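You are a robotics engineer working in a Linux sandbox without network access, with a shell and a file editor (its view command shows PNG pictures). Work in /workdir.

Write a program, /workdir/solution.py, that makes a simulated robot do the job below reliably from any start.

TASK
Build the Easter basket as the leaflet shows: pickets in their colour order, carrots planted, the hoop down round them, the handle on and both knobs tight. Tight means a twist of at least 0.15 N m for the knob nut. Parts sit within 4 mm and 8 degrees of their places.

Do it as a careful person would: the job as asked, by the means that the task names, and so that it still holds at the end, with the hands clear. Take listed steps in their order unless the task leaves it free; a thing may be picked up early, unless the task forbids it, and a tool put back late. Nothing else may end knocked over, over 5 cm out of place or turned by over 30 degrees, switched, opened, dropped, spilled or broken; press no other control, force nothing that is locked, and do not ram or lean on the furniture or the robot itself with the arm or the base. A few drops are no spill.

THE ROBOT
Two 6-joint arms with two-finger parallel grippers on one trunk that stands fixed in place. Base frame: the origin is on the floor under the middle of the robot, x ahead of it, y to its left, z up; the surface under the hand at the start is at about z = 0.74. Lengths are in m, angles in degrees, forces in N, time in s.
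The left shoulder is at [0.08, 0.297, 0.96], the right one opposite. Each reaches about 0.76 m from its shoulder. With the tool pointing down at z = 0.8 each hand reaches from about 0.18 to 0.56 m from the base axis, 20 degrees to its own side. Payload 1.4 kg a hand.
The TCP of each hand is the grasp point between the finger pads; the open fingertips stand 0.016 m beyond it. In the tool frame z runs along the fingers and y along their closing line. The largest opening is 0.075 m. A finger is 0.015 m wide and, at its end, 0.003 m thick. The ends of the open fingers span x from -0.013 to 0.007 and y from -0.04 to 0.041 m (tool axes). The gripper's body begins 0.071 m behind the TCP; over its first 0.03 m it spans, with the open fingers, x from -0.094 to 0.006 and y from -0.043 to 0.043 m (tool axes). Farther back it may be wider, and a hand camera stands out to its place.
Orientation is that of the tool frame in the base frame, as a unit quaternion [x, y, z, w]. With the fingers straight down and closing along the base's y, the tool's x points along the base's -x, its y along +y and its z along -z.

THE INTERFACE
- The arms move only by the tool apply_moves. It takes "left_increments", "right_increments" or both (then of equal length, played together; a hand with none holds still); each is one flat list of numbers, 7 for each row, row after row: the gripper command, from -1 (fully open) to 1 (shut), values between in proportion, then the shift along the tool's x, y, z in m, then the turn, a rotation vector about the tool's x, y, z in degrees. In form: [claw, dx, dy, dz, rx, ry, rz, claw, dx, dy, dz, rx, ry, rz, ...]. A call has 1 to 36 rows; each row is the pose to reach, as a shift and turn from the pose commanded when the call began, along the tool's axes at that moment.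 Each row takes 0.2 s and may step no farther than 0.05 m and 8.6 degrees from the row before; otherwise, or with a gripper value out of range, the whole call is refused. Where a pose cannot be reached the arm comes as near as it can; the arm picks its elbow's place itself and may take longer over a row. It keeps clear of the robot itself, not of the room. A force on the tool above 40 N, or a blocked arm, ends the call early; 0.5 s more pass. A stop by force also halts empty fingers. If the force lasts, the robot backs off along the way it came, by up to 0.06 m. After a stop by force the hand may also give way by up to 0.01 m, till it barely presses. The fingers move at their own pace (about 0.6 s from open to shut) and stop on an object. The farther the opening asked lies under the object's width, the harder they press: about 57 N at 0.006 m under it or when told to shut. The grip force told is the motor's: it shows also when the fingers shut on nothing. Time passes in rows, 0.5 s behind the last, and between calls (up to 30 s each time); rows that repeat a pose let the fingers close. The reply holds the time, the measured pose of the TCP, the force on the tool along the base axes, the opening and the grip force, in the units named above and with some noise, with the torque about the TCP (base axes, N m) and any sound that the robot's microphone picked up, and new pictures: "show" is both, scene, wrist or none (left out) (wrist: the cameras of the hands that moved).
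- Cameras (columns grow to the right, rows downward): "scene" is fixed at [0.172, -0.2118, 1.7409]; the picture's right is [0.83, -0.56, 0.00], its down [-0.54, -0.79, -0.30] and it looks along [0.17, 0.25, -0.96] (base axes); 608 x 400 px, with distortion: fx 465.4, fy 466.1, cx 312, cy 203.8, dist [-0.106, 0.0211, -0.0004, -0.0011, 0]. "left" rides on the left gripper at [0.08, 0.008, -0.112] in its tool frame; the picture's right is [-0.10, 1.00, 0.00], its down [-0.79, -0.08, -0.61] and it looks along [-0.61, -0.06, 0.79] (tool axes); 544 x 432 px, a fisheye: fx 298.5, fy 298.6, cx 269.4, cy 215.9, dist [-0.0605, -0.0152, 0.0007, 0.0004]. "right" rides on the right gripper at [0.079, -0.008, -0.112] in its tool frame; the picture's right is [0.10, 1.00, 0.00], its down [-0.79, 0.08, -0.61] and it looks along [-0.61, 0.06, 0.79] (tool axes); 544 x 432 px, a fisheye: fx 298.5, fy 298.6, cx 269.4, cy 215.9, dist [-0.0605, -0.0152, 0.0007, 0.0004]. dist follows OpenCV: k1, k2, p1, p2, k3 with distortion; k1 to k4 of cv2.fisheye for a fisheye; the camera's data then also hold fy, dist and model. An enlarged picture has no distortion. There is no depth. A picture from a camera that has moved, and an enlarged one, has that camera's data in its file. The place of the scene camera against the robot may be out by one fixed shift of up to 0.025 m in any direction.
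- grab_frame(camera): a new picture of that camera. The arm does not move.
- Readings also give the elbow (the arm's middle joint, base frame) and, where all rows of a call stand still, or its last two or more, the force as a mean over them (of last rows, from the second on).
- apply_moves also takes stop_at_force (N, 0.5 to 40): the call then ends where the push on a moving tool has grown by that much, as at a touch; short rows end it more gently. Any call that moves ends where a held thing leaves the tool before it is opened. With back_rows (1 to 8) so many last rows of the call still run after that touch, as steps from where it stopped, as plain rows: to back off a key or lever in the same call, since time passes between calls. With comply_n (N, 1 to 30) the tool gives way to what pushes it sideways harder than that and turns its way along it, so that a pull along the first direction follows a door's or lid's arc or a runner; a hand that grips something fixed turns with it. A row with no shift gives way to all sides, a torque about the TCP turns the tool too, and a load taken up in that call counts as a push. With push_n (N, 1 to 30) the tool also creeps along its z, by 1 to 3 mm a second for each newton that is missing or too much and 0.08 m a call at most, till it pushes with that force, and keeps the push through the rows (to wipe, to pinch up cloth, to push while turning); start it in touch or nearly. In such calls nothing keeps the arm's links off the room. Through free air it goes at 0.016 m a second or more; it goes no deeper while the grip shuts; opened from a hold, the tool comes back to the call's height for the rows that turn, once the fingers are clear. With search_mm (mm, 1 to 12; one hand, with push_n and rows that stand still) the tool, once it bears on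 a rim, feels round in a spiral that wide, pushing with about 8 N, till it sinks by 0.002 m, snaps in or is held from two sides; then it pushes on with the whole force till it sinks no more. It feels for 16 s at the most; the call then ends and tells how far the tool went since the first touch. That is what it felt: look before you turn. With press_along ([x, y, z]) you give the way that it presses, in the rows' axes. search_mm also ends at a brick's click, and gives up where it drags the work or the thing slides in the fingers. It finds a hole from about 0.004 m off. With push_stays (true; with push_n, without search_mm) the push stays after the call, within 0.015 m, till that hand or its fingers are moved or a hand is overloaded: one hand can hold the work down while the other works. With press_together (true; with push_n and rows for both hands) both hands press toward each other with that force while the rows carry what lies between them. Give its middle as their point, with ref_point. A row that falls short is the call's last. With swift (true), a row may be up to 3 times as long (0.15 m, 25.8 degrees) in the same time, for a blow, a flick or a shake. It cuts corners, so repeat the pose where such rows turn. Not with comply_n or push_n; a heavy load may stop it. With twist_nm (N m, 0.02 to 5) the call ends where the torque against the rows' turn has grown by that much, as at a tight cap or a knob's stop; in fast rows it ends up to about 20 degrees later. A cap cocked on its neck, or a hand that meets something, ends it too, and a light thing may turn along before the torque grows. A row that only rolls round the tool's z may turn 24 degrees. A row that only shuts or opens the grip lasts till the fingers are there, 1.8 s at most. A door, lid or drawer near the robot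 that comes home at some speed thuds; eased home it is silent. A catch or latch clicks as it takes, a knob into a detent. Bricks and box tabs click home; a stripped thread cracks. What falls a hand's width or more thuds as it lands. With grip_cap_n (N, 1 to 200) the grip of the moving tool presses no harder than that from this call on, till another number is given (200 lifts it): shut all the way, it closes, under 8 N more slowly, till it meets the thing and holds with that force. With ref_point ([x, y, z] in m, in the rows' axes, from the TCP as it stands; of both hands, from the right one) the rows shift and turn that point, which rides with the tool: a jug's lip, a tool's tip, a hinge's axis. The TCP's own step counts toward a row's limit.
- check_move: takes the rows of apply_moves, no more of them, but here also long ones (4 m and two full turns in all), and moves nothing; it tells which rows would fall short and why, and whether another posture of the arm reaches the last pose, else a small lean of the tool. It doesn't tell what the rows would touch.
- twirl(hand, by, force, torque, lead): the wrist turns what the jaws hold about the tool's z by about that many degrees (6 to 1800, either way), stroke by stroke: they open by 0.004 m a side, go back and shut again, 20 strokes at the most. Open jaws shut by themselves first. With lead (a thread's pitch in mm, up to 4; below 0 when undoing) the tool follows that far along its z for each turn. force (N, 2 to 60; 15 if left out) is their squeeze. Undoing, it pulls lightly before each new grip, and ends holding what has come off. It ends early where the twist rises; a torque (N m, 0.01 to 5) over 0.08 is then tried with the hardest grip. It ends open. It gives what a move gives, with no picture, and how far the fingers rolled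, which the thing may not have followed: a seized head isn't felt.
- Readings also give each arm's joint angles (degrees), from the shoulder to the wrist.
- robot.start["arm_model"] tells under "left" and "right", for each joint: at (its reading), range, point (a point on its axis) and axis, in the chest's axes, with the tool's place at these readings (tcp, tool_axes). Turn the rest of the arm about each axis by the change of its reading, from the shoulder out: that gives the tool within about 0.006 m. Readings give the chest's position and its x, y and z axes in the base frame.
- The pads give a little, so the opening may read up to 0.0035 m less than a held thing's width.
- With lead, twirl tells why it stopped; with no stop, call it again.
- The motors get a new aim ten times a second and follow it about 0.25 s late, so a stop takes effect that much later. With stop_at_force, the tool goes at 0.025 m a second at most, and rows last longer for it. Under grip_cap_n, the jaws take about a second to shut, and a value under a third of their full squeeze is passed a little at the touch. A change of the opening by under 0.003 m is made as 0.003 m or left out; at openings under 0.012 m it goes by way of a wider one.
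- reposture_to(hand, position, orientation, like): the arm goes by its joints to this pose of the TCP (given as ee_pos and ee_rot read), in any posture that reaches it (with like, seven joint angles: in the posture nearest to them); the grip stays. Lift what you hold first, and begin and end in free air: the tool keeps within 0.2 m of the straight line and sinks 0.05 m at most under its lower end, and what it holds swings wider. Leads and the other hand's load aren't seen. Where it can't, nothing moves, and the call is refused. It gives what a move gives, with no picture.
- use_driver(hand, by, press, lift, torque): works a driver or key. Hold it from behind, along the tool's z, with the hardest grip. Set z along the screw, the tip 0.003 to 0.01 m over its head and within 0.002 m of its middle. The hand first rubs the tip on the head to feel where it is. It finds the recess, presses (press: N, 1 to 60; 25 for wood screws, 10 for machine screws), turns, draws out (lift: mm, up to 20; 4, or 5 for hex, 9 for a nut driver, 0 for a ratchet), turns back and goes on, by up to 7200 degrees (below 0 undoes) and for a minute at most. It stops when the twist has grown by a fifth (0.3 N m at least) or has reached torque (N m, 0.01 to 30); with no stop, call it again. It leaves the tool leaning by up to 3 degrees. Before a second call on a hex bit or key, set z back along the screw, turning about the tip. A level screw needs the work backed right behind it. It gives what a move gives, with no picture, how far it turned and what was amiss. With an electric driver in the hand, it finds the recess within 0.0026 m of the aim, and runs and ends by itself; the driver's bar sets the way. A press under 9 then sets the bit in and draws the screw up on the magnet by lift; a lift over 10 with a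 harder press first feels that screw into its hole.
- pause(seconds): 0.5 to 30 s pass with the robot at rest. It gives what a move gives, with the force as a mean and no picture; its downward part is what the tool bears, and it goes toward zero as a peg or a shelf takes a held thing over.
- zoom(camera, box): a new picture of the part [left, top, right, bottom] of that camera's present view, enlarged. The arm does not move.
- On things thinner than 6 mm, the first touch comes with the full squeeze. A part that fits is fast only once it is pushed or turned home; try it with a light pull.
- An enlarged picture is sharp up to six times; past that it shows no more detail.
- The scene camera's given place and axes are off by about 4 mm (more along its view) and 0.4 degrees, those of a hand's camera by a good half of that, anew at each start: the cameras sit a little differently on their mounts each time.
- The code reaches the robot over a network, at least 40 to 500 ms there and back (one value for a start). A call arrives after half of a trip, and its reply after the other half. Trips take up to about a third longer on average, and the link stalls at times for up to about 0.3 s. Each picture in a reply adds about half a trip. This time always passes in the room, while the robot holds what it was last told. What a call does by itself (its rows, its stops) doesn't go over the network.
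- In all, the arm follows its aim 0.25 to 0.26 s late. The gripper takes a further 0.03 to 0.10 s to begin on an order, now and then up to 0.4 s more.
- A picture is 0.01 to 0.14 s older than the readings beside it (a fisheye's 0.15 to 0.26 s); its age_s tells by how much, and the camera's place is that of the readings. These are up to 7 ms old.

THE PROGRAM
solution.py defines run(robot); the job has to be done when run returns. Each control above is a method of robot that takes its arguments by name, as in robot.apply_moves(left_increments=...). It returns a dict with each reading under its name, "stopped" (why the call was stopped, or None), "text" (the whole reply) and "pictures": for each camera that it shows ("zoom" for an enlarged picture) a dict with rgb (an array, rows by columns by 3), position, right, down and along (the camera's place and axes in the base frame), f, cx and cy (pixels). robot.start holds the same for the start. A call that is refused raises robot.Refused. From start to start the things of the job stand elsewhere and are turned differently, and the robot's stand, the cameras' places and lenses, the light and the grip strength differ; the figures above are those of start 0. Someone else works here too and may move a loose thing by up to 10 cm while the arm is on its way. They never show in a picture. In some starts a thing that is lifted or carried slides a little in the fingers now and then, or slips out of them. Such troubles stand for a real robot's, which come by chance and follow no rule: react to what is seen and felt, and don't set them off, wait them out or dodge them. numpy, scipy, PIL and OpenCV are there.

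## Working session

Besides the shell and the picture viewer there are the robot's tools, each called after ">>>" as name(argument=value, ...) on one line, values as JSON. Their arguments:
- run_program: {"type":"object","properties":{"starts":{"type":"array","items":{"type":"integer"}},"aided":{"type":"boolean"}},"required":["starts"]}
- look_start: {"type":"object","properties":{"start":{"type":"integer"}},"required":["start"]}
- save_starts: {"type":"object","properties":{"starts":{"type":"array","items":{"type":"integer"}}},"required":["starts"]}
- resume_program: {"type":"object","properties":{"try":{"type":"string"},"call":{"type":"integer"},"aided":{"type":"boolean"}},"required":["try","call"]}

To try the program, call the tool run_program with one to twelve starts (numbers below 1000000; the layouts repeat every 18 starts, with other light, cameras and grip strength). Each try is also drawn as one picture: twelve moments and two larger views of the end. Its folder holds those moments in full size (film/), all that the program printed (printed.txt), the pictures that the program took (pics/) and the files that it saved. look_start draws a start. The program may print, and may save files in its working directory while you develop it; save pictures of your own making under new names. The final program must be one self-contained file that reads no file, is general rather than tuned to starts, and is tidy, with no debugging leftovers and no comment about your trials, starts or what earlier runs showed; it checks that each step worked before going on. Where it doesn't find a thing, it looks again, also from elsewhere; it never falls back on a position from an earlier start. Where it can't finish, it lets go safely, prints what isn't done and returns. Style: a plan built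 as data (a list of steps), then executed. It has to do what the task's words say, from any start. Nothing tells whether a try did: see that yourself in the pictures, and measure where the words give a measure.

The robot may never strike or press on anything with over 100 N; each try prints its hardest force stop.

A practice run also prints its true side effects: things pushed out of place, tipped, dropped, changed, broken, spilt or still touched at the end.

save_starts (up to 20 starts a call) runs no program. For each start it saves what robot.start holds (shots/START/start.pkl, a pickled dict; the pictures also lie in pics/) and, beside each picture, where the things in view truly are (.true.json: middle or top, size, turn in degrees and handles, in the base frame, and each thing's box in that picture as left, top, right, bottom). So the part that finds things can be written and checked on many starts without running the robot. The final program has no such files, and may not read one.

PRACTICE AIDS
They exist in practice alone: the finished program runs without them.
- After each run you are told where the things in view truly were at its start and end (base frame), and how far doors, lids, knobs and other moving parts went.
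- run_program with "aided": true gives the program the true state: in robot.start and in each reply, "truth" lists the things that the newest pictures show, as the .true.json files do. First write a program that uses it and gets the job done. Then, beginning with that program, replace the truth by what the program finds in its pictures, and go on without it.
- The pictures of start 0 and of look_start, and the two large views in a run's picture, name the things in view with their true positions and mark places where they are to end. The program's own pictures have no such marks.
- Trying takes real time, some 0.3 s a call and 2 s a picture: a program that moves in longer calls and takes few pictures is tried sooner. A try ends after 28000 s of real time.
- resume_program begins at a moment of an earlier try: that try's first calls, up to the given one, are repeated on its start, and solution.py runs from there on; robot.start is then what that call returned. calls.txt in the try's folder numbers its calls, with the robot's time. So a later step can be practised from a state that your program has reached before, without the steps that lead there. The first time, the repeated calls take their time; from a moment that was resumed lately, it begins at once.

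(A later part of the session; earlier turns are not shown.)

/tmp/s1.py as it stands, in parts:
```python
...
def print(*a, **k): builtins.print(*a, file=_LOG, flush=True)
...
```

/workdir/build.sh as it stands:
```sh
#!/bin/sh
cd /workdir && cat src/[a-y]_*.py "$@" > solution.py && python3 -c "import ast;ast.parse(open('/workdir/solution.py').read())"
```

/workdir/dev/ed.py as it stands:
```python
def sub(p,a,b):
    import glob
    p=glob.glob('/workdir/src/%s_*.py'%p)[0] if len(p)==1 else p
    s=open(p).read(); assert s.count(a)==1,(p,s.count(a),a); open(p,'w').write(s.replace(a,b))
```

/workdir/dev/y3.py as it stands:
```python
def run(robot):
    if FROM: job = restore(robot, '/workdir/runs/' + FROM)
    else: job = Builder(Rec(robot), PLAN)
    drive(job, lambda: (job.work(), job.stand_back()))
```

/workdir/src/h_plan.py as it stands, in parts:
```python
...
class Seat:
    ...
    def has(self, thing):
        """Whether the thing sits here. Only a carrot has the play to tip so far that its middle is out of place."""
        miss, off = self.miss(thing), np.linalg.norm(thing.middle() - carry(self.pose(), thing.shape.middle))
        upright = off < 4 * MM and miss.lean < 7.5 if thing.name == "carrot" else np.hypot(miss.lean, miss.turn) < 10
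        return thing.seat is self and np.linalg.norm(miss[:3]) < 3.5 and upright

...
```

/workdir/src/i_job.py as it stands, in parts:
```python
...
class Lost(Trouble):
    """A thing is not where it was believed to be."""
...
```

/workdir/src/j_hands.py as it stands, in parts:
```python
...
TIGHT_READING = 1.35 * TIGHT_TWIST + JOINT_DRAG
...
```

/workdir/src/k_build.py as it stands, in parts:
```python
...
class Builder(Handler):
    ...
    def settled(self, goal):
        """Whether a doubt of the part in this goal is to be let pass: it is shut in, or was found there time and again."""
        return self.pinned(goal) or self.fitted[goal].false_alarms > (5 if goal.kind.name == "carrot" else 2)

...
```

```bash
cd /workdir && cat src/g_cell.py && cat dev/log.py | head -150
```

```text
# ---------------------------------------------------------------- looking

class Cell:
    """The robot, its cameras and the things before it."""

    def __init__(self, robot):
        self.robot, self.belief, self.things, self.kinds = robot, Belief(), [], kinds()
        self.hands = {name: Hand(self, name, robot.start) for name in HANDS}
        self.lenses = {name: Lens(picture) for name, picture in robot.start["pictures"].items()}
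        self.balance = {name: table_tone(picture) for name, picture in robot.start["pictures"].items()}
        self.mounts = {name: inverse(told_pose(robot.start, name)) @ self.lenses[name].told for name in HANDS}
        self.cameras = {name: Node(self.belief, self.mounts[name], doubt(2.2, 0.25), self.hands[name]) for name in HANDS}
        self.cameras["scene"] = Node(self.belief, self.lenses["scene"].told, doubt(15, 0.5))
        self.trunk, self.backdrop = self.add("trunk"), self.add("backdrop")
        self.trunk.at, self.trunk.found, self.ground = at_mm(-10, 0, 5), True, np.zeros((0, 2))

    def add(self, kind):
        self.things.append(Thing(self.belief, self.kinds[kind]))
        return self.things[-1]

    def call(self, method, **arguments):
        try:
            reply = getattr(self.robot, method)(**arguments)
        except self.robot.Refused as refusal:
            raise Trouble(f"{method} was refused: {refusal}") from None
        for name, hand in self.hands.items():
            if name + "_force" in reply:
                hand.read(reply)
        return reply

    def riders(self, node):
        return [thing for thing in self.things if thing.rides_on(node)]

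    def scenery(self, without):
        """Surface points of all things, less one and what rides on it."""
        return np.vstack([carry(t.pose(), t.shape.skin) for t in self.things
                          if t.found and t is not without and not t.rides_on(without)])

    def hindrances(self, thing):
        """Surface points of all that is in the way of taking a thing; the fingertips may graze what it has fallen on."""
        return self.scenery(thing) - (0, 0, 3 * MM * thing.askew)

    def cloud(self, hand):
        """Surface points of all that stands in this hand's way."""
        return np.vstack([self.scenery(hand)] + [other.berth(other.pose()) for other in self.hands.values() if other is not hand])

    def note_ground(self, *things):
        """Where a part of the kit has stood is free table; the leaflet stands behind all of that."""
        self.ground = np.vstack([self.ground] + [t.corners()[:, :2] for t in things])
        self.backdrop.at, self.backdrop.found = shift(self.ground[:, 0].max() + 18 * MM, 0, TABLE), True

    def view(self, camera, points=None):
        """A new picture, enlarged on these points of the room if any are given."""
        if points is None:
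            picture = self.call("grab_frame", camera=camera)["pictures"][camera]
        else:
            lens = self.lenses[camera]
            pixels = lens.project(carry(inverse(self.cameras[camera].pose()), points))
            half = np.clip(np.ptp(pixels, axis=0).max() / 2 + 10, 46, 150)
            middle = np.clip((pixels.min(0) + pixels.max(0)) / 2, half, lens.size - half)
            picture = self.call("zoom", camera=camera, box=[int(v) for v in (*middle - half, *middle + half)])["pictures"]["zoom"]
        view = View(camera, picture, self.balance[camera])
        if camera in self.hands:
            self.hands[camera].moved_to(joints_for(camera, view.told @ inverse(self.mounts[camera])))
        return view

    def screens(self, camera, node):
        """The things that may hide a node from a camera at that pose."""
        return [(t.shape, inverse(node.pose() if t.rides_on(node) else camera) @ t.pose(), t.rides_on(node))
                for t in self.things if (t.found or t.rides_on(node)) and t not in (node, self.backdrop)]

    def fit(self, view, node, shape, spread):
        camera = self.cameras[view.camera].pose()
        hands = [(hand_shape(round(h.width)), inverse(camera) @ h.pose(), False) for h in self.hands.values() if h is not node]
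        fit = track(view, shape, inverse(camera) @ node.pose(), spread + doubt(0.15, 0.1), self.screens(camera, node) + hands)
        soften = np.linalg.inv(np.eye(6) + fit.information @ self.vagueness(node, fit.place))
        fit.information, fit.pull = soften @ fit.information, soften @ fit.pull
        return fit

    def vagueness(self, node, place):
        """What one picture hardly tells: how a round thing is turned, how a standing carrot slants, and how far a small
        thing in the fingers is from the camera."""
        floor = doubt(0.08, (0.06, 0.06, 1000 if node in self.things and node.kind.round else 0.06))
        if node.name == "carrot":
            floor = floor + (doubt_at(at_mm(z=-75), 0.3, (8, 8, 0)) if node.seat else doubt(0.4, 0.5))
        if isinstance(node.parent, Arm) and node.shape.size < SMALL:
            sight = unit(inverse(place)[:3, 3])
            aside = unit(np.cross(sight, (0, 0, 1)))
            vague = block_diag([sight * 15 * MM, np.cross(aside, sight) * 0.3 * MM], np.cross(sight, (0, 0, 10 * DEG)))
            floor = floor + vague.T @ vague
        return floor

    def accept(self, view, node, fit):
        self.belief.learn(self.cameras[view.camera], node, fit.place, fit.information, fit.pull)

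    def measure(self, view, thing):
        """Learn a thing's pose from a view. False if it is not about where it is believed, None if it is out of sight."""
        expected, spread = self.belief.expect(self.cameras[view.camera], thing)
        fit = self.fit(view, thing, thing.shape, spread)
        if fit.count < (15 if fit.seen > 0.1 else 40) or np.trace(spread[:3, :3]) > (thing.shape.size / 2) ** 2:
            return None
        if fit.share < 0.85:
            wider = self.fit(view, thing, thing.shape, spread + thing.unrest())
            fit = wider if wider.share > fit.share + 0.06 and wider.count > 0.6 * fit.count else fit
        on_posts = thing.seat is not None and thing.shape.size > SMALL
        if fit.fair < 0.7 - 0.12 * min(thing.false_alarms + on_posts, 2):
            votes = [self.measure(view, rider) for rider in self.riders(thing) if rider.found]
            return None if votes.count(True) > votes.count(False) + 1 else False
        if fit.share < 0.45:
            return None
        if fit.surprise(expected, spread + doubt(0.15, 0.1), thing.unrest()) > 14:
            held, clear = isinstance(thing.parent, Arm), fit.share > 0.92
            own = held and thing.parent.name == view.camera
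            if fit.count < (100 if on_posts else 25 if own and clear else 35) or held and not (own or clear):
                return None
            thing.loosen(thing.unrest())
        self.accept(view, thing, fit)
        return True

    def seems_lifted(self, view, seat, height):
        """Whether a view shows that the host of a seat has been lifted by about that height."""
        host, fits = seat.host, []
        for at in (shift(z=height) @ host.at, host.at):
            host.at = at
            fits.append(self.fit(view, host, host.shape, doubt(3, 3)))
        fit = max(fits, key=lambda fit: fit.share * (fit.count > 25))
        seen = self.cameras[view.camera].pose() @ fit.place @ seat.at
        return fit.count > 25 and fit.share > 0.6 and seen[2, 3] - seat.pose()[2, 3] > height / 2

    def measure_fingers(self, view):
        hand = self.hands[view.camera]
        fit = self.fit(view, hand, hand_shape(round(hand.width)), self.belief.expect(self.cameras[view.camera], hand)[1])
        if fit.share > 0.7:
            self.accept(view, hand, fit)

    def check_bearings(self, view):
        """If none of three or more large things on the table shows where it should, it is the arm that is to be doubted."""
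        misses = 0
        for thing in self.things:
            if thing.found and not thing.parent and thing.shape.size > SMALL and thing not in (self.trunk, self.backdrop):
                fit = self.fit(view, thing, thing.shape, self.belief.expect(self.cameras[view.camera], thing)[1])
                if fit.count > 50 and fit.fair > 0.7:
                    return
                misses += fit.count > 50
        if misses > 2:
            self.hands[view.camera].loosen(0.2)

    def overlaps(self, thing):
        """Whether the thing is believed to be where another one is."""
        def apart(a, b):
            return Body([(a.shape, np.eye(4))]).clearance(a.pose(), carry(b.pose(), b.shape.skin), floor=0)

        return any(min(apart(thing, t), apart(t, thing)) < -4.5 * MM
                   or t.kind is thing.kind and np.linalg.norm(t.middle() - thing.middle()) < 12 * MM for t in self.things
                   if t.found and t not in (thing, thing.parent, self.backdrop, self.trunk) and not t.rides_on(thing))

    def covered(self, view, thing, counts):
        """The pixels of a view that show such solids of other things as count."""
        mask, back = np.zeros(view.size[::-1], np.uint8), inverse(self.cameras[view.camera].pose())
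        for other in self.things:
            for solid in other.shape.solids if other.found and other not in (thing, self.backdrop, self.trunk) else ():
                corners = carry(other.pose(), solid.corners)
                if counts(solid.paint, corners) and view.shows(carry(back, corners)).any():
                    cv2.fillConvexPoly(mask, cv2.convexHull(np.rint(view.project(carry(back, corners))).astype(np.int32)), 1)
        return mask

    def unexplained(self, view, thing, paint):
        """How much of a paint of the thing each pixel shows, but for that of other things."""
        return view.painted(paint) * (1 - self.covered(view, thing, lambda other, _: other == paint))

    def votes(self, view, thing):
        """For each paint of the thing, each pixel's vote in a poll."""
        hidden = self.covered(view, thing, lambda _, corners: corners[:, 2].max() > TABLE + 25 * MM)
        shown = np.array([self.unexplained(view, thing, paint) for paint in thing.kind.paints])
        return shown - 0.8 * (1 - shown) * (1 - np.maximum(hidden, view.painted("finger")))

    def floor(self, without):
        """For each cell of AREA, the height above which a thing may show."""
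        floor = np.where(AREA[..., 0] < self.backdrop.at[0, 3] - 8 * MM, TABLE, np.inf)
        points = self.scenery(without)
        points = points[points[:, 2] < TABLE + 20 * MM]
        np.maximum.at(floor, cell_of(points), points[:, 2])
        return cv2.erode(cv2.dilate(floor, np.ones((3, 3))), np.ones((5, 5))) - 2 * MM

    def unladen(self, view, thing, place):
        """The share of the parts in a rack that a view does not show, were the rack at that place."""
        middles = [carry(place @ t.at, t.shape.middle) for t in self.riders(thing)]
        if not (middles and thing.name.endswith("rack")):
            return 0.0
        return 1 - np.max([sampled(view.painted(p), view.project(np.array(middles))) for p in (*COLOURS, "carrot")], 0).mean()

    def spot(self, view, thing, allowed, rests, seats=()):
        """Look for a thing all over a view: on the table, and in these seats or part of the way into them."""
        def suppose(seat, at):
            if seat:
                thing.put(seat.host, at, doubt((0.4, 0.4, 3 if at[2, 3] > seat.at[2, 3] else 0), 0))
                thing.loosen(thing.unrest())
            else:
                thing.put(None, at, doubt_at(pose(at[:3, :3]), (60, 60, 0.2), (0.05, 0.05, 30)))
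            thing.seat = seat
            return self.belief.expect(camera, thing)

        camera, best, before = self.cameras[view.camera], (0.74, None), thing.pose()
        paint = self.unexplained(view, thing, thing.kind.paint)
        guesses = [(None, max(at @ thing.kind.variants, key=lambda turned: (turned * before)[:3, :3].sum()))
                   for at in likely_poses(view, camera.pose(), paint, thing.kind, rests, allowed)]
        guesses += [(seat, seat.at @ at_mm(z=z)) for seat in seats if seat.host.found for z in np.arange(0, max(seat.levels) + 1, 6)]
        for seat, at in guesses:
            expected, spread = suppose(seat, at)
            fit = self.fit(view, thing, thing.shape, spread if seat else doubt_at(pose(at[:3, :3]), (4, 4, 6), (1.5, 1.5, 4)))
            merit = fit.share * min(1, 0.5 + fit.seen + 0.02 * len(self.riders(thing))) - 0.25 * self.unladen(view, thing, fit.place)
            merit += (-0.06 if at[2, 3] > seat.at[2, 3] else 0.04) if seat else 0
            if (fit.count >= 25 and merit > best[0] and not self.overlaps(thing)
                    and fit.surprise(expected, spread, doubt(100, 30)) < (100 if view.camera == "scene" else 30)):
                best = merit, fit, seat, at
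        thing.put(None, before, np.zeros((6, 6)))
        if best[1]:
            suppose(*best[2:])
            self.accept(view, thing, best[1])
            thing.found = True
        return thing.found

def status(hand, tag, target=None):
    r = hand.cell.robot.last
    e = '' if target is None else 'err %s' % np.r_[(hand.pose()[:3, 3] - target[:3, 3]) / MM, gap(target, hand.pose())[3:] / DEG].round(1)
    print('[%d] t%.0f' % (hand.cell.robot.n, r['clock']), hand.name[0], tag, e, 'F', hand.force, 'M', hand.moment, 'w %.1f' % hand.width, hand.squeeze)
def _wrap(cls, name, before=None, after=None):
    old = getattr(cls, name)
    def new(self, *a, **k):
        if before: before(self, *a, **k)
        out = old(self, *a, **k)
        if after: after(self, *a, **k)
        return out
    setattr(cls, name, new)
def _gd(g):
    R = g.at[:3, :3] @ DOWN[:3, :3].T
    return 'tilt %.0f%s' % (lean_of(R), ' rough' * g.rough)
_wrap(Hand, 'glide', after=lambda h, t, *a, **k: status(h, 'glide z%.1f' % (t[2, 3] / MM - 740), t))
_wrap(Hand, 'travel', after=lambda h, t, *a, **k: status(h, 'travel %s' % t[:3, 3].round(3), t))
_wrap(Hand, 'grip', after=lambda h, o, **k: status(h, 'grip %.0f' % o))
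_wrap(Handler, 'take', before=lambda s, h, t, g, v: print('== TAKE', h.name, t.name, _gd(g), t.pose()[:3, 3].round(3)))
_wrap(Handler, 'lower', before=lambda s, h, t, seat, v: print('== LOWER', h.name, t.name, seat.host and seat.host.name, seat.pose()[:3, 3].round(3)),
      after=lambda s, h, t, seat, v: print('   miss', np.round(seat.miss(t), 1)))
_wrap(Hand, 'sweep', after=lambda h, t, *a, **k: status(h, 'sweep %d' % len(t), t[-1]))
_wrap(Handler, 'stroke', after=lambda s, h, t, d: print('   stroke', d, 'h %.1f' % t.seat.miss(t).height, 'base', (s.base.pose()[:2, 3] / MM).round(1), '%.1f' % yaw_of(s.base.pose())))
_wrap(Handler, 'approach', before=lambda s, h, t, g, v, **k: t.seat and t.seat.spin and print('== TIGHTEN', h.name, _gd(g)))
_na = Seat.next_aim
def _next_aim(s, blocked):
    a = _na(s, blocked)
    if blocked: print('   BLOCKED', len(blocked), blocked[-1].round(1), 'aim', a.round(1))
    return a
Seat.next_aim = _next_aim
_wrap(Builder, 'inspect', before=lambda s, **k: print('== INSPECT'), after=lambda s, **k: print('   worst', np.abs([g.miss(t) for g, t in s.fitted.items()]).max(0).round(1), 'carrots', [round(g.miss(t).lean, 1) for g, t in s.fitted.items() if t in s.carrots], np.round([s.overhang(p) for p in s.pickets], 1) if len(s.fitted) == 11 else ''))
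_wrap(Handler, 'straighten', before=lambda s, t: print('== NUDGE', t.name, '%.1f' % (-t.seat.miss(t).lean if t in s.carrots else s.overhang(t))), after=lambda s, t: print('   now %.1f' % s.overhang(t)))
_wrap(Handler, 'swing_out', before=lambda s, t: print('== SWING', t.middle().round(3), '%.0f' % yaw_of(t.pose())), after=lambda s, t: print('   swung to', t.middle().round(3), '%.0f' % yaw_of(t.pose())))
_sr = Seat.righted
def _righted(s, t):
    print('== RIGHT', t.name, np.round(s.miss(t), 1)); return _sr(s, t)
Seat.righted = _righted
_wrap(Hand, 'sidestep', before=lambda h: print('== SIDESTEP'))
_cw = Finder.call_witness
def _call_witness(s, *a):
    h = _cw(s, *a)
    if not h: print('== NO WITNESS')
    return h
Finder.call_witness = _call_witness
_wrap(Finder, 'locate', before=lambda s, t: print('== LOCATE', t.name, t.middle().round(3)), after=lambda s, t: print('   found at', t.middle().round(3), 'lean %.0f' % lean_of(t.pose()), 'askew' * t.askew, 'low %.1f' % (t.corners()[:, 2].min() / MM - 740)))
_wrap(Builder, 'dig_out', before=lambda s, t: (checkpoint(s), print('== DIG', t.name)))
class _P(pickle.Pickler):
    def persistent_id(s, o):
        if isinstance(o, Rec): return 'Rec!'
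        if isinstance(o, type) and globals().get(o.__name__) is o and o.__module__ == Cell.__module__: return o.__name__
class _Any:
    def __new__(c, *a): return object.__new__(c)
class _U(pickle.Unpickler):
    def persistent_load(s, n): return None if n == 'Rec!' else _Any if n == 'Step' else globals()[n]
def checkpoint(job):
    os.makedirs('cp', exist_ok=True)
    with open('cp/%d.pkl' % job.cell.robot.n, 'wb') as f: _P(f).dump((job, job.cell.robot.n))
    print('CHECKPOINT', job.cell.robot.n, 'fitted', len(job.fitted), 'real %.0f' % (time.time() - job.cell.robot.t0))
def restore(robot, path):
    job, n = _U(open(path, 'rb')).load(); job.cell.robot = Rec(robot); job.cell.robot.n = n
    fresh = kinds()
    for name, kind in job.cell.kinds.items(): kind.__dict__.update(fresh[name].__dict__)
    for t in job.cell.things: t.__dict__.pop('shape', None)
    job.cell.trunk.at = at_mm(-10, 0, 5)
    job.plan = PLAN; job.troubles = 0
    for t in job.cell.things:
        for k in ('false_alarms', 'fallen', 'askew'): t.__dict__.setdefault(k, 0)
    for step, seats in zip(PLAN, job.seats):
        for (_, at), seat in zip(step.parts, seats):
            dz = at[2] * MM - seat.at[2, 3]; seat.at[2, 3] += dz
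            seat.__init__(seat.host, seat.at, kind=seat.kind, **step.seat)
            if abs(dz) > 1e-6 and seat in job.fitted: job.settle(job.fitted[seat], seat)
    for seat in job.rack_slots + job.rack_holes: seat.__init__(seat.host, seat.at, seat.levels)
    for h in job.hands:
        h.__dict__.setdefault('press', 0.0); h.load = h.burden()
        if h.grasp is not None and h.held(): h.grasp = min(h.held().kind.grasps, key=lambda g: abs(g.at - h.grasp.at).sum())
    return job
class Enough(Exception): pass
LIMIT = 99
def _adv(job, k):
    checkpoint(job)
    if len(job.fitted) >= LIMIT: raise Enough
_wrap(Builder, 'advance', before=_adv, after=lambda j, k: print('FITTED', *[(t.name, np.round(g.miss(t), 1)) for g, t in list(j.fitted.items())[-1:]]))
def drive(job, go):
    try: go()
    except Enough: pass
    except Exception: builtins.print(traceback.format_exc()[-700:])
    r = job.cell.robot
    builtins.print('fitted', len(job.fitted), 'calls', r.n, 'real %.0f busy %.0f' % (time.time() - r.t0, r.busy))
_wrap(Arm, 'loosen', before=lambda s, x: print('== BEARINGS', s.name))
```

```bash
cd /workdir && cat > /tmp/e1.py <<'EOF'
import sys
sys.path.insert(0,'dev')
from ed import sub
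sub('j', '''                if twist >= TIGHT_READING:
                    return
''', '''                if twist >= TIGHT_READING:
                    print(f"A knob nut is tight: the wrist reads {twist:.2f} N m.")
                    return
''')
sub('k', '''        for goal, thing in self.fitted.items():
            if (False in verdicts[thing] and True not in verdicts[thing] or not goal.has(thing)) and not self.settled(goal):
                raise Lost(thing)
''', '''        self.doubted = [goal for goal, thing in self.fitted.items()
                        if False in verdicts[thing] and True not in verdicts[thing] or not goal.has(thing)]
        for goal in self.doubted:
            if not self.settled(goal):
                raise Lost(self.fitted[goal])
''')
sub('k', '''        self.plan, self.fitted, self.tables, self.ready_for, self.troubles = plan, {}, {}, None, 0
''', '''        self.plan, self.fitted, self.doubted, self.tables, self.ready_for, self.troubles = plan, {}, [], {}, None, 0
''')
sub('z', '''    print(f"Not done: {', '.join(undone)}." if undone else "The basket is built.")
''', '''    print(f"Not done: {', '.join(undone)}." if undone else "The basket is built.")
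    if builder.doubted:
        print(f"The last look did not confirm: {', '.join(goal.kind.name for goal in builder.doubted)}.")
''')
EOF
python3 /tmp/e1.py; sed -i "s/job.plan = PLAN; job.troubles = 0/job.plan = PLAN; job.troubles = 0; job.doubted = []/" dev/log.py; awk 'length>130 {print FILENAME": "FNR": "length}' src/*.py; cat mk.sh; cat dev/ed.py; sed -n 150,200p dev/log.py; ls dev/*.py | wc -l
```

```text
src/c_sight.py: 150: 138
src/f_hand.py: 223: 131
src/g_cell.py: 209: 133
src/g_cell.py: 213: 133
src/j_hands.py: 223: 141
src/j_hands.py: 238: 140
src/j_hands.py: 269: 131
src/k_build.py: 17: 133
src/k_build.py: 98: 131
src/k_build.py: 128: 134
src/k_build.py: 157: 133
#!/bin/sh
# mk.sh LIMIT [NNN_startS call]
cd /workdir; if [ -n "$2" ]; then F="'$2/cp/$3.pkl'"; else F=None; fi
printf "PATIENCE = ${P:-1}\nLIMIT = $1\nFROM = $F\n" > dev/_cfg.py
./build.sh dev/rec.py dev/log.py dev/_cfg.py ${MAIN:-dev/y3.py}
def sub(p,a,b):
    import glob
    p=glob.glob('/workdir/src/%s_*.py'%p)[0] if len(p)==1 else p
    s=open(p).read(); assert s.count(a)==1,(p,s.count(a),a); open(p,'w').write(s.replace(a,b))
134
```

```bash
cd /workdir && cat src/i_job.py && cat src/f_hand.py
```

```text
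# ---------------------------------------------------------------- the work

class Lost(Trouble):
    """A thing is not where it was believed to be."""

    def __init__(self, thing):
        super().__init__(f"the {thing.name} is not where it was")
        thing.found = False


SEATED = doubt((0.4, 0.4, 0.4), (1.5, 1.5, 1.0))
LOOKOUTS = ((0.30, 0.23, 0, -5), (0.30, 0.04, -15, -5), (0.42, 0.12, -10, 12))
SPARE_LOOKOUTS = ((0.36, 0.30, -60, 10), (0.34, -0.02, 30, 10), (0.45, 0.2, -90, 20), (0.27, 0.12, -70, 0))
KIT_AREA = (np.linalg.norm(AREA, axis=-1) < 0.7) & (abs(AREA[..., 1] + 0.04) < 0.42)
SUPPORT = {True: 1, None: 0, False: -1}


class Finder:
    """Finds the things of the kit, at first and whenever one has got away."""

    def __init__(self, robot):
        self.cell = cell = Cell(robot)
        self.hands = list(cell.hands.values())
        self.loose = [cell.add(kind) for kind in ("base", "picket rack", "carrot rack", "hoop", "handle", "knob nut", "knob nut")]
        self.base, self.picket_rack, self.carrot_rack = self.loose[:3]
        self.pickets = [cell.add(colour + " picket") for colour in COLOURS * 2]
        self.carrots = [cell.add("carrot") for _ in RACK_HOLES]
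        self.rack_slots = [Seat(self.picket_rack, at, [12.7]) for at in RACK_SLOTS]
        self.rack_holes = [Seat(self.carrot_rack, at, [12.7]) for at in RACK_HOLES]
        self.goals = []
        for thing, seat in zip(self.pickets + self.carrots, self.rack_slots + self.rack_holes):
            self.settle(thing, seat)

    @staticmethod
    def settle(thing, seat, offset=np.eye(4)):
        thing.put(seat.host, seat.at @ offset, SEATED)
        thing.seat = seat

    def partner(self, hand):
        return self.hands[hand is self.hands[0]]

    def rise(self, hand):
        """Straight up, till the hand and what it holds are above the whole kit."""
        low = carry(hand.pose(), hand.body().corners)[:, 2].min()
        for height in np.diff(np.linspace(0, max(TABLE + 0.2 - low, 0), 3)):
            if height > 5 * MM:
                hand.glide(hand.raised(hand.pose(), height), 12 * MM)

    def scene_views(self, middles, size):
        for hand in self.hands:
            self.rise(hand)
            hand.park()
        for middle in middles:
            yield self.cell.view("scene", np.r_[middle[:2], TABLE] + ring(size / 2, 0))

    def lookout_views(self, lookouts, hands, high=False):
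        for hand in hands:
            for x, y, yaw, tilt in lookouts:
                tool = shift(x, y * hand.side, 0.97) @ grasp_frame(yaw * hand.side, tilt)
                try:
                    hand.travel(hand.raised(tool, 0.07 * bool(high or hand.held())), None if hand.held() else 75)
                except Trouble:
                    continue
                yield self.wide_view(hand)
            hand.park()

    def wide_view(self, hand):
        view = self.cell.view(hand.name)
        if not hand.held():
            self.cell.measure_fingers(view)
        self.cell.check_bearings(view)
        return view

    def take_in(self, view, support):
        """Look for the loose things that are still missing; for the others, count whether a hand's view bears them out."""
        for thing in sorted(self.loose, key=lambda t: not t.found):
            if thing.found:
                support[thing] += SUPPORT[self.cell.measure(view, thing)] * (view.camera != "scene")
            elif self.cell.spot(view, thing, KIT_AREA, thing.kind.rests[:1]):
                support[thing] = 0
            for rider in self.cell.riders(thing):
                rider.found = thing.found

    def sort_pickets(self, view, colours):
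        """Add what a view shows of each colour over each slot of the rack. Returns the least of it for any picket's slot."""
        back = inverse(self.cell.cameras[view.camera].pose())
        tops = np.array([carry(back @ seat.pose(), block((-6, 0, 6), (0,), (68, 74, 80)) * MM) for seat in self.rack_slots])
        colours += [(sampled(view.painted(c), view.project(tops)) * view.shows(tops)).mean(1) for c in COLOURS * 2]
        colours *= self.picket_rack.found
        rows, slots = linear_sum_assignment(-colours)
        for picket, slot in zip(self.pickets, slots):
            self.settle(picket, self.rack_slots[slot])
        return colours[rows, slots].min()

    def survey(self):
        """Find everything, and let both arms learn their errors from it."""
        colours, support, sorting = np.zeros((8, 8)), collections.Counter(), 0.0
        usual = self.scene_views([(0.42, y) for y in (0.15, -0.03, -0.21)], 0.5), self.lookout_views(LOOKOUTS, self.hands[::-1])
        for views in (itertools.chain(*usual), self.lookout_views(SPARE_LOOKOUTS, self.hands)):
            for view in views:
                self.take_in(view, support)
                sorting = self.sort_pickets(view, colours)
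            for thing in self.loose:
                thing.found &= support[thing] >= 0
            missing = [thing.name for thing in self.loose if not thing.found]
            if not missing and sorting > 0.7:
                break
        if missing:
            raise Trouble("not found: " + ", ".join(missing))
        self.cell.note_ground(*self.loose)

    def free_seats(self, thing):
        """The empty slots or holes that the thing would go into."""
        family = next((group for group in (self.pickets, self.carrots) if thing in group), [thing])
        seats = self.rack_slots if thing in self.pickets else self.rack_holes if thing in self.carrots else []
        seats = seats + [goal for goal in self.goals if goal.kind in [t.kind for t in family]]
        return [seat for seat in seats if self.occupant(seat) in (None, thing)]

    def occupant(self, seat):
        return next((thing for thing in self.cell.things if thing.seat is seat), None)

    def near_views(self, point):
        for hand in self.hands:
            if np.linalg.norm((hand.pose()[:3, 3] - point)[:2]) < 0.25:
                self.rise(hand)
                yield self.wide_view(hand)

    def views_of(self, thing, middle):
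        """Two slanting views from close by."""
        x, y = middle[0], abs(middle[1])
        lookouts = [(np.clip(x - 0.06, 0.27, 0.5), y - 0.06 * side, 45 * side, 0) for side in (-1, 1)]
        return self.lookout_views(lookouts, [self.hands[int(middle[1] < 0)]], high=thing.shape.size > SMALL)

    def search(self, thing, last):
        """Look for a thing on the table and in the seats, from one place after another, till a second view bears it out."""
        distance, hands = np.linalg.norm(AREA - last[:2], axis=-1), sorted(self.hands, key=lambda hand: -hand.side * last[1])
        views = self.near_views(last), self.scene_views([last], 0.36), self.lookout_views(LOOKOUTS + SPARE_LOOKOUTS, hands)
        for k, view in enumerate(itertools.chain(*views)):
            self.measure_rest(view, thing)
            verdict = thing.found and self.cell.measure(view, thing)
            if verdict:
                break
            if verdict is False:
                thing.found, allowed = False, distance < 0.15 + 0.04 * k + 0.3 * thing.fallen
                self.cell.spot(view, thing, allowed, thing.kind.rests, self.free_seats(thing))
        return thing.found

    def trace(self, thing, last):
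        """Find a thing that may have fallen onto others, however it lies, from several views together."""
        cell, poll = self.cell, Poll(thing.kind, self.cell.floor(thing))
        views, aim = itertools.chain(self.near_views(last), self.scene_views([last], 0.6)), None
        for _ in range(4):
            for view in views:
                self.measure_rest(view, thing)
                poll.add(view, cell.cameras[view.camera].pose(), cell.votes(view, thing))
            at, share = poll.winner()
            thing.put(None, at, np.zeros((6, 6)))
            thing.found = share > 0.2
            last = thing.middle() if thing.found else last
            if aim is not None and np.linalg.norm(last - aim) < 0.05:
                break
            views, aim = self.views_of(thing, last), last
        if not thing.found:
            return False
        thing.found, flat = False, thing.kind.laid_down(at)
        seats = [seat for seat in self.free_seats(thing) if np.linalg.norm((seat.pose()[:3, 3] - last)[:2]) < 0.03]
        if abs(carry(flat, thing.shape.corners) - thing.corners()).max() < 8 * MM:
            thing.put(None, flat, doubt_at(pose(flat[:3, :3]), (3, 3, 0.2), (0.05, 0.05, 4)))
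            thing.found = bool(cell.measure(view, thing) or thing.shape.size < SMALL)
        elif not (cell.spot(view, thing, 0 * KIT_AREA, (), seats) and poll.gathered(thing.pose()) > 0.9 * poll.gathered(at)):
            thing.put(None, at, doubt_at(shift(*-thing.shape.middle), 2, 4))
            thing.askew = thing.found = bool(cell.measure(view, thing) or thing.shape.size < SMALL)
            thing.fallen |= thing.askew
        return thing.found

    def locate(self, thing):
        """Find a thing again that is not where it was."""
        last, ways = thing.middle(), [self.search] + [self.trace] * (thing not in self.loose[:3])
        thing.put(None, thing.pose(), np.zeros((6, 6)))
        if not any(way(thing, last) for way in ways[::-1 if thing.fallen and thing.shape.size < SMALL else 1]):
            raise Trouble(f"the {thing.name} is nowhere to be seen")
        thing.false_alarms += np.linalg.norm(thing.middle() - last) < 5 * MM
        if not thing.seat and not thing.askew:
            self.cell.note_ground(thing)

    def measure_rest(self, view, *known):
        """Measure all that stands on the table, but for these things."""
        for thing in self.loose:
            if thing.found and thing.parent is None and thing not in known:
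                self.cell.measure(view, thing)

    def call_witness(self, worker, marks, *bound_for):
        """Bring the idle hand to where its camera sees the marks from another side, clear of the poses that the worker
        is bound for; None if there is no such place."""
        hand = self.partner(worker)
        if hand.held():
            return None
        middle, cloud, things, options = marks.mean(0), self.cell.scenery(hand), cKDTree(self.cell.scenery(worker)), []
        berth, margin = np.vstack([worker.berth(tool) for tool in (worker.pose(), *bound_for)]), 3 * MM
        first = unit((middle - self.cell.cameras[worker.name].pose()[:3, 3]) * (1, 1, 0))
        for yaw, dip, distance in itertools.product(range(0, 360, 15), (15, 25, 35, 45), (0.25, 0.3, 0.35, 0.42)):
            sight = (about("z", yaw) @ about("y", dip))[:3, 0]
            eye, frame = middle - distance * sight, grasp_frame(yaw, 68 - dip)
            tool = shift(*eye) @ frame @ shift(*-self.cell.mounts[hand.name][:3, 3])
            options.append((abs(sight @ first) + dip / 80 + 2 * distance, eye, tool))
        slack = hand.slack(np.array([tool for _, _, tool in options]))
        for _, eye, tool in sorted(itertools.compress(options, slack > 4), key=lambda option: option[0]):
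            rays = np.linspace(marks + (eye - marks) * 0.12, middle + (eye - middle) * 0.5, 30).reshape(-1, 3)
            if (hand.room(open_hand(75), tool, cloud, 50 * MM) > 45 * MM and things.query(rays)[0].min() > 12 * MM
                    and hand.room(open_hand(75), tool, berth, 60 * MM, floor=0) > margin
                    and worker.room(open_hand(round(worker.width)), worker.pose(), rays) > 5 * MM):
                with contextlib.suppress(Trouble):
                    hand.travel(tool, 75)
                    nearer = shift(*unit(tool[:3, 3] - middle) * 6 * MM)
                    if not any(worker.barred(nearer @ goal) for goal in bound_for):
                        return hand
                margin += 10 * MM
        hand.park()
        return None

    def look(self, hand, *things, marks=None):
        """Measure things with a hand's camera, enlarged on the marks if there are any. Raises if one is gone."""
        things, seen = [thing for thing in things if thing], [None]
        if marks is not None:
            view = self.cell.view(hand.name, marks)
            seen = [self.cell.measure(view, thing) for thing in things]
        if marks is None or False in seen:
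            view = self.wide_view(hand)
            seen = [self.cell.measure(view, thing) for thing in things]
            self.measure_rest(view, *things)
        if False in seen:
            raise Lost(things[seen.index(False)])
        return all(seen)


# ---------------------------------------------------------------- moving

class Trouble(Exception):
    """A step did not go as meant; it may be tried again."""


class Stopped(Trouble):
    """The robot ended a move early."""


class Cornered(Stopped):
    """The arm has come up against the robot's own body."""


def told_pose(reply, hand):
    return pose(Rotation.from_quat(reply[hand + "_ee_rot"]).as_matrix(), reply[hand + "_ee_pos"])


class Hand(Arm):
    """An arm with its gripper, led so that the friction of its joints is made up for."""

    FRICTION = np.array([0.25, 0.33, 0.48, 0.55, 0.49, 0.39])
    FRICTION_PER_LOAD = np.array([0, 0.06, 0, 0, 0, 0])
    STIFFNESS = np.array([80, 80, 80, 10, 10, 10]) * DEG
    MOST_STRAIN = 12

    def __init__(self, cell, name, reply):
        super().__init__(cell.belief, name, joints_for(name, told_pose(reply, name)))
        self.cell, self.aim, self.opening = cell, told_pose(reply, name), 75.0
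        self.lead = np.array([-self.FRICTION, self.FRICTION]) + (0, -0.05, -0.15, 0, 0, 0)
        self.side = 1 if name == "left" else -1
        self.grasp, self.failures, self.press = None, 0, 0.0
        self.read(reply)

    def read(self, reply):
        self.moved_to(joints_for(self.name, told_pose(reply, self.name)))
        self.width, self.squeeze = reply[self.name + "_width"] / MM, reply[self.name + "_grip_force"]
        self.force, self.moment = np.array(reply[self.name + "_force"]), np.array(reply[self.name + "_moment"])

    def held(self):
        return next((t for t in self.cell.things if t.parent is self), None)

    def holds(self, grasp):
        return grasp.holding[0] < self.width < grasp.holding[1] and self.squeeze > 4

    def body(self, opening=None):
        parts = [(hand_shape(round(self.width if opening is None else opening)), np.eye(4))]
        return Body(parts + [(t.shape, inverse(self.pose()) @ t.pose()) for t in self.cell.riders(self)])

    def berth(self, tool):
        """Points round the hand at that pose and round its forearm, as far out as the robot keeps the other arm away."""
        _, _, elbow, wrist, *_, told = links(self.name, self.reading_for(tool))
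        forearm = np.linspace(elbow[:3, 3], wrist[:3, 3], 12)[:, None] + BALL * 77 * MM
        return np.vstack([carry(told, berth_shape(round(self.width / 25) * 25).skin), *forearm])

    def slack(self, tools):
        """Degrees left to the nearest joint limit at these true poses."""
        offset, footing = self.error.reshape(-1, 6)[[0, 4]] * self.spread[[0, 4]]
        return slack_of(joints_for(self.name, shift(*-footing[:3]) @ tools) - offset)

    def room(self, body, tool, cloud, enough=30 * MM, floor=TABLE):
        """How far the hand at that pose, and the end of its forearm, stay from the cloud and the table.

        The robot guards its trunk by the motors' readings, so the pose that these would tell must be clear of it, too.
        """
        frames = links(self.name, joints_for(self.name, tool))
        forearm = np.linspace(frames[3][:3, 3], frames[2][:3, 3], 6)[:3]
        near = cloud[cloud[:, 2] > forearm[:, 2].min() - 40 * MM - enough]
        apart = np.linalg.norm(near[:, None] - forearm, axis=-1).min(initial=1.0)
        rooms = [body.clearance(tool, cloud, enough, floor), apart - 40 * MM]
        if tool[0, 3] < 0.33:
            rooms.append(body.clearance(tool_at(self.name, self.reading_for(tool)), self.cell.trunk.shape.skin, enough, -1))
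        return min(rooms)

    def burden(self):
        """Where in tool axes the weight of what is held acts, and that weight."""
        solids = [(solid.weight, carry(inverse(self.pose()) @ t.pose(), solid.middle))
                  for t in self.cell.riders(self) for solid in t.shape.solids]
        total = sum(weight for weight, _ in solids)
        return sum((weight / total * at for weight, at in solids), np.zeros(3)), total

    def aims(self, path):
        """The commands that bring the joints through these readings, and the way each joint goes last."""
        self.load = middle, weight = self.burden()
        rest, way, aims = self.q.copy(), np.zeros(6), []
        for q in path:
            moves = abs(q - rest) > 0.025
            way, rest = np.where(moves, np.sign(q - rest), way), np.where(moves, q, rest)
            give = levers(self.name, q) / self.STIFFNESS[:, None]
            press = min(self.press, self.MOST_STRAIN / abs(give[:, 2]).max())
            strain = give @ np.r_[0, 0, weight - press, np.cross(tool_at(self.name, q)[:3, :3] @ middle, (0, 0, weight))]
            friction = (self.lead[1] - self.lead[0]) / 2 + self.FRICTION_PER_LOAD * abs(self.weight_on_joints(q))
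            aim = rest + strain + self.lead.mean(0) + way * friction
            aims.append(tool_at(self.name, np.clip(aim, JOINT_LOW - 2, JOINT_HIGH + 2)))
        return aims, way

    def send(self, aims, opening=None, **options):
        """Command these poses, one row each."""
        todo, self.opening = list(aims), self.opening if opening is None else opening
        longest = np.array([0.048, 8.3 * DEG]) * (3 if options.get("swift") else 1)
        while todo:
            rows, last = [], np.zeros(6)
            while todo and len(rows) < 36 * 7 and np.linalg.norm(last[3:]) < 179 * DEG - longest[1]:
                step = gap(self.aim, todo[0])
                size = max(*np.linalg.norm((step - last).reshape(2, 3), axis=1) / longest, 1)
                last = last + (step - last) / size
                todo = todo if size > 1 else todo[1:]
                rows += [1 - self.opening / 37.5, *last[:3], *last[3:] / DEG]
            reply = self.cell.call("apply_moves", **{self.name + "_increments": [float(v) for v in rows]}, **options)
            self.aim = nudged(self.aim, last)
            behind = np.linalg.norm(gap(self.aim, tool_at(self.name, self.q)).reshape(2, 3), axis=1)
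            if reply["stopped"] or "short" in reply["text"] or (behind / (1 + self.press / 12) > (70 * MM, 15 * DEG)).any():
                self.aim = tool_at(self.name, self.q)
                if "commanded pose is now" not in reply["text"]:
                    self.begin_anew()
                reason = Cornered if "robot's body" in reply["text"] else Stopped
                raise reason(f"the {self.name} arm stopped: {reply['stopped'] or 'it fell short'}")

    def barred(self, tool):
        """Whether the robot would stop this arm short of that pose for the other arm's sake."""
        step = gap(self.aim, self.aims([self.reading_for(tool)])[0][0])
        row = [float(v) for v in (1 - self.opening / 37.5, *step[:3], *step[3:] / DEG)]
        return "other arm" in self.cell.call("check_move", **{self.name + "_increments": row})["text"]

    def begin_anew(self):
        """Make the present pose the commanded one."""
        turned = Rotation.from_matrix(self.aim[:3, :3]).as_quat()
        self.cell.call("reposture_to", hand=self.name, position=self.aim[:3, 3].tolist(), orientation=turned.tolist())

    def sidestep(self):
        """Get a little away from the robot's own body, to the side that has the most room."""
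        body, cloud = self.body(), self.cell.cloud(self)
        steps = [shift(*unit(np.array(way)) * 10 * MM) for way in itertools.product((0, 1), (-1, 0, 1), (0, 1)) if any(way)]
        for step in sorted(steps, key=lambda step: -self.room(body, step @ self.pose(), cloud)):
            with contextlib.suppress(Cornered):
                return self.send([step @ self.aim])

    def follow(self, path, opening=None, free=False, press=0.0, **options):
        """Go through these joint readings, pressing down with a force; in free air, learn from what is missing at the end."""
        if slack_of(np.array(path)).min() < min(-2, slack_of(self.q) - 0.5):
            raise Trouble("out of reach")
        self.press = press
        (aims, way), moved = self.aims(path), abs(path[-1] - self.q) > 0.5
        try:
            self.send(aims, opening, **options)
        except Cornered:
            self.sidestep()
            raise
        if abs(path[-1] - self.q).max() > 8:
            self.ease()
            raise Stopped(f"the {self.name} arm is held back")
        if free:
            self.lead += np.clip(path[-1] - self.q, -0.4, 0.4) * moved * np.where([way < 0, way > 0], 0.3, 0.1)

    def line(self, target, stride):
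        """Joint readings along a straight line to a true pose, that far apart."""
        start = self.pose()
        step = gap(start, target)
        n = int(max(np.linalg.norm(step[:3]), np.linalg.norm(step[3:]) * 0.15) / stride) + 1
        play = np.clip(self.play + (self.reading_for(target, self.play) - self.q) / 0.15, -1, 1)
        return [self.reading_for(blend(start, target, k / n), play) for k in range(1, n + 1)]

    def sweep(self, tools, **options):
        """Go through these true poses, one to a row."""
        path, play = [self.q], self.play
        for tool in tools:
            play = np.clip(play + (self.reading_for(tool, play) - path[-1]) / 0.15, -1, 1)
            path.append(self.reading_for(tool, play))
        self.follow(path[1:], **options)

    def glide(self, target, stride=6 * MM, free=False, **options):
        self.follow(self.line(target, stride), free=free, **options)

    def grip(self, opening, **options):
        self.send([self.aim], opening, **options)

    def ease(self):
        """Stop pressing on whatever is touched."""
        self.follow([self.q])

    def raised(self, tool, height):
        """That much higher, with the fingers swung outward or inward as far as the reach asks."""
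        out = unit((tool[:3, 3] - SHOULDER_AT[self.name]) * (1, 1, 0))
        tools = np.array([pose(turn(np.cross(out, (0, 0, a * DEG))) @ tool[:3, :3], tool[:3, 3] + (0, 0, height))
                          for a in sorted(range(-30, 70, 2), key=abs)])
        slack = self.slack(tools)
        return tools[np.argmax(slack >= min(3, slack.max()))]

    def detours(self, target):
        """Lists of poses by which the hand might get to the target, the plainest first."""
        start, rng = self.pose(), np.random.default_rng(0)
        ends = sorted((start[2, 3], target[2, 3]))
        yield [target]
        for top in (ends[0] + 0.03, ends[0] + 0.06, *(ends[1] + np.array([0.02, 0.04, 0.07, 0.1, 0.13, 0.16, 0.2]))):
            up, down = ([self.raised(end, h) for h in np.linspace(0, top - end[2, 3], int((top - end[2, 3]) / 0.03) + 2)[1:]]
                        if top > end[2, 3] else [] for end in (start, target))
            yield up + down[::-1] + [target]
        for _ in range(150):
            up, down = ([self.raised(shift(*aside * part) @ end, rise * part) for part in (0.3, 1)]
                        for end, aside, rise in zip((start, target), rng.normal(size=(2, 2)) * 0.04, rng.uniform(0.03, 0.2, 2)))
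            yield up + down[::-1] + [target]

    def level_ways(self, target):
        """The detours that keep the held thing upright, in steps so short that it stays so between them."""
        for vias in self.detours(target):
            if all(lean_of(via @ self.held().at) < 2.5 for via in vias):
                yield [blend(a, b, k / 12) for a, b in zip([self.pose()] + vias, vias) for k in range(1, 13)]

    def route(self, target, opening):
        """Joint readings, one to a row, of a way to the target that keeps clear of everything; slow for the laden base."""
        body, cloud, laden = self.body(max(self.width, opening)), self.cell.cloud(self), len(self.cell.riders(self)) > 1
        ends = [(end[:3, 3], self.room(body, end, cloud)) for end in (self.pose(), target)]
        swing = max(0.12, np.linalg.norm(body.corners[body.corners[:, 2] > -0.05], axis=1).max())

        def rows(widening, vias):
            path, here = [], self.q
            for via in vias:
                there, part = self.reading_for(via), 0.0
                if slack_of(there) < -1.5:
                    return None
                sweep = np.linalg.norm(gap(tool_at(self.name, here), tool_at(self.name, there)).reshape(2, 3), axis=1) @ (1, swing)
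                while part < 1:
                    tool = self.truly(here + (there - here) * part, self.play)
                    room = self.room(body, tool, cloud, 50 * MM)
                    if room < min(14 * MM, *(min(0.7 * c, c) - MM + widening * np.linalg.norm(tool[:3, 3] - p) for p, c in ends)):
                        return None
                    stride = 5 * MM if laden else max(0.8 * room, 6 * MM)
                    part = min(1, part + min(stride / (sweep + 1e-6), 7 / (abs(there - here).max() + 1e-6)))
                    path.append(here + (there - here) * part)
                here = there
            return path

        ways = (rows(widening, vias) for widening in (0.15, 0.07, 0.02) for vias in self.detours(target))
        if laden:
            ways = itertools.chain((rows(0.07, vias) for vias in self.level_ways(target)), ways)
        path = next(filter(None, ways), None)
        if path is None:
            raise Trouble("no free way")
        return path

    def travel(self, target, opening=None):
        """Go to a pose by a free way. The fingers open meanwhile, or at its end if they lack the room at its start."""
        opening = self.opening if opening is None else opening
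        if opening < self.opening - 20:
            self.grip(opening)
        cramped = opening > self.opening and self.room(self.body(opening), self.pose(), self.cell.cloud(self)) < 10 * MM
        meanwhile = self.opening if cramped else opening
        path = self.route(target, meanwhile)
        self.follow(path + path[-1:], meanwhile, free=True)
        if cramped:
            self.grip(opening)

    def park(self):
        rest = shift(0.25, 0.45 * self.side, 1.0) @ grasp_frame(30 * self.side)
        if np.linalg.norm(gap(self.pose(), rest)[:3]) > 0.05:
            self.travel(rest)
```

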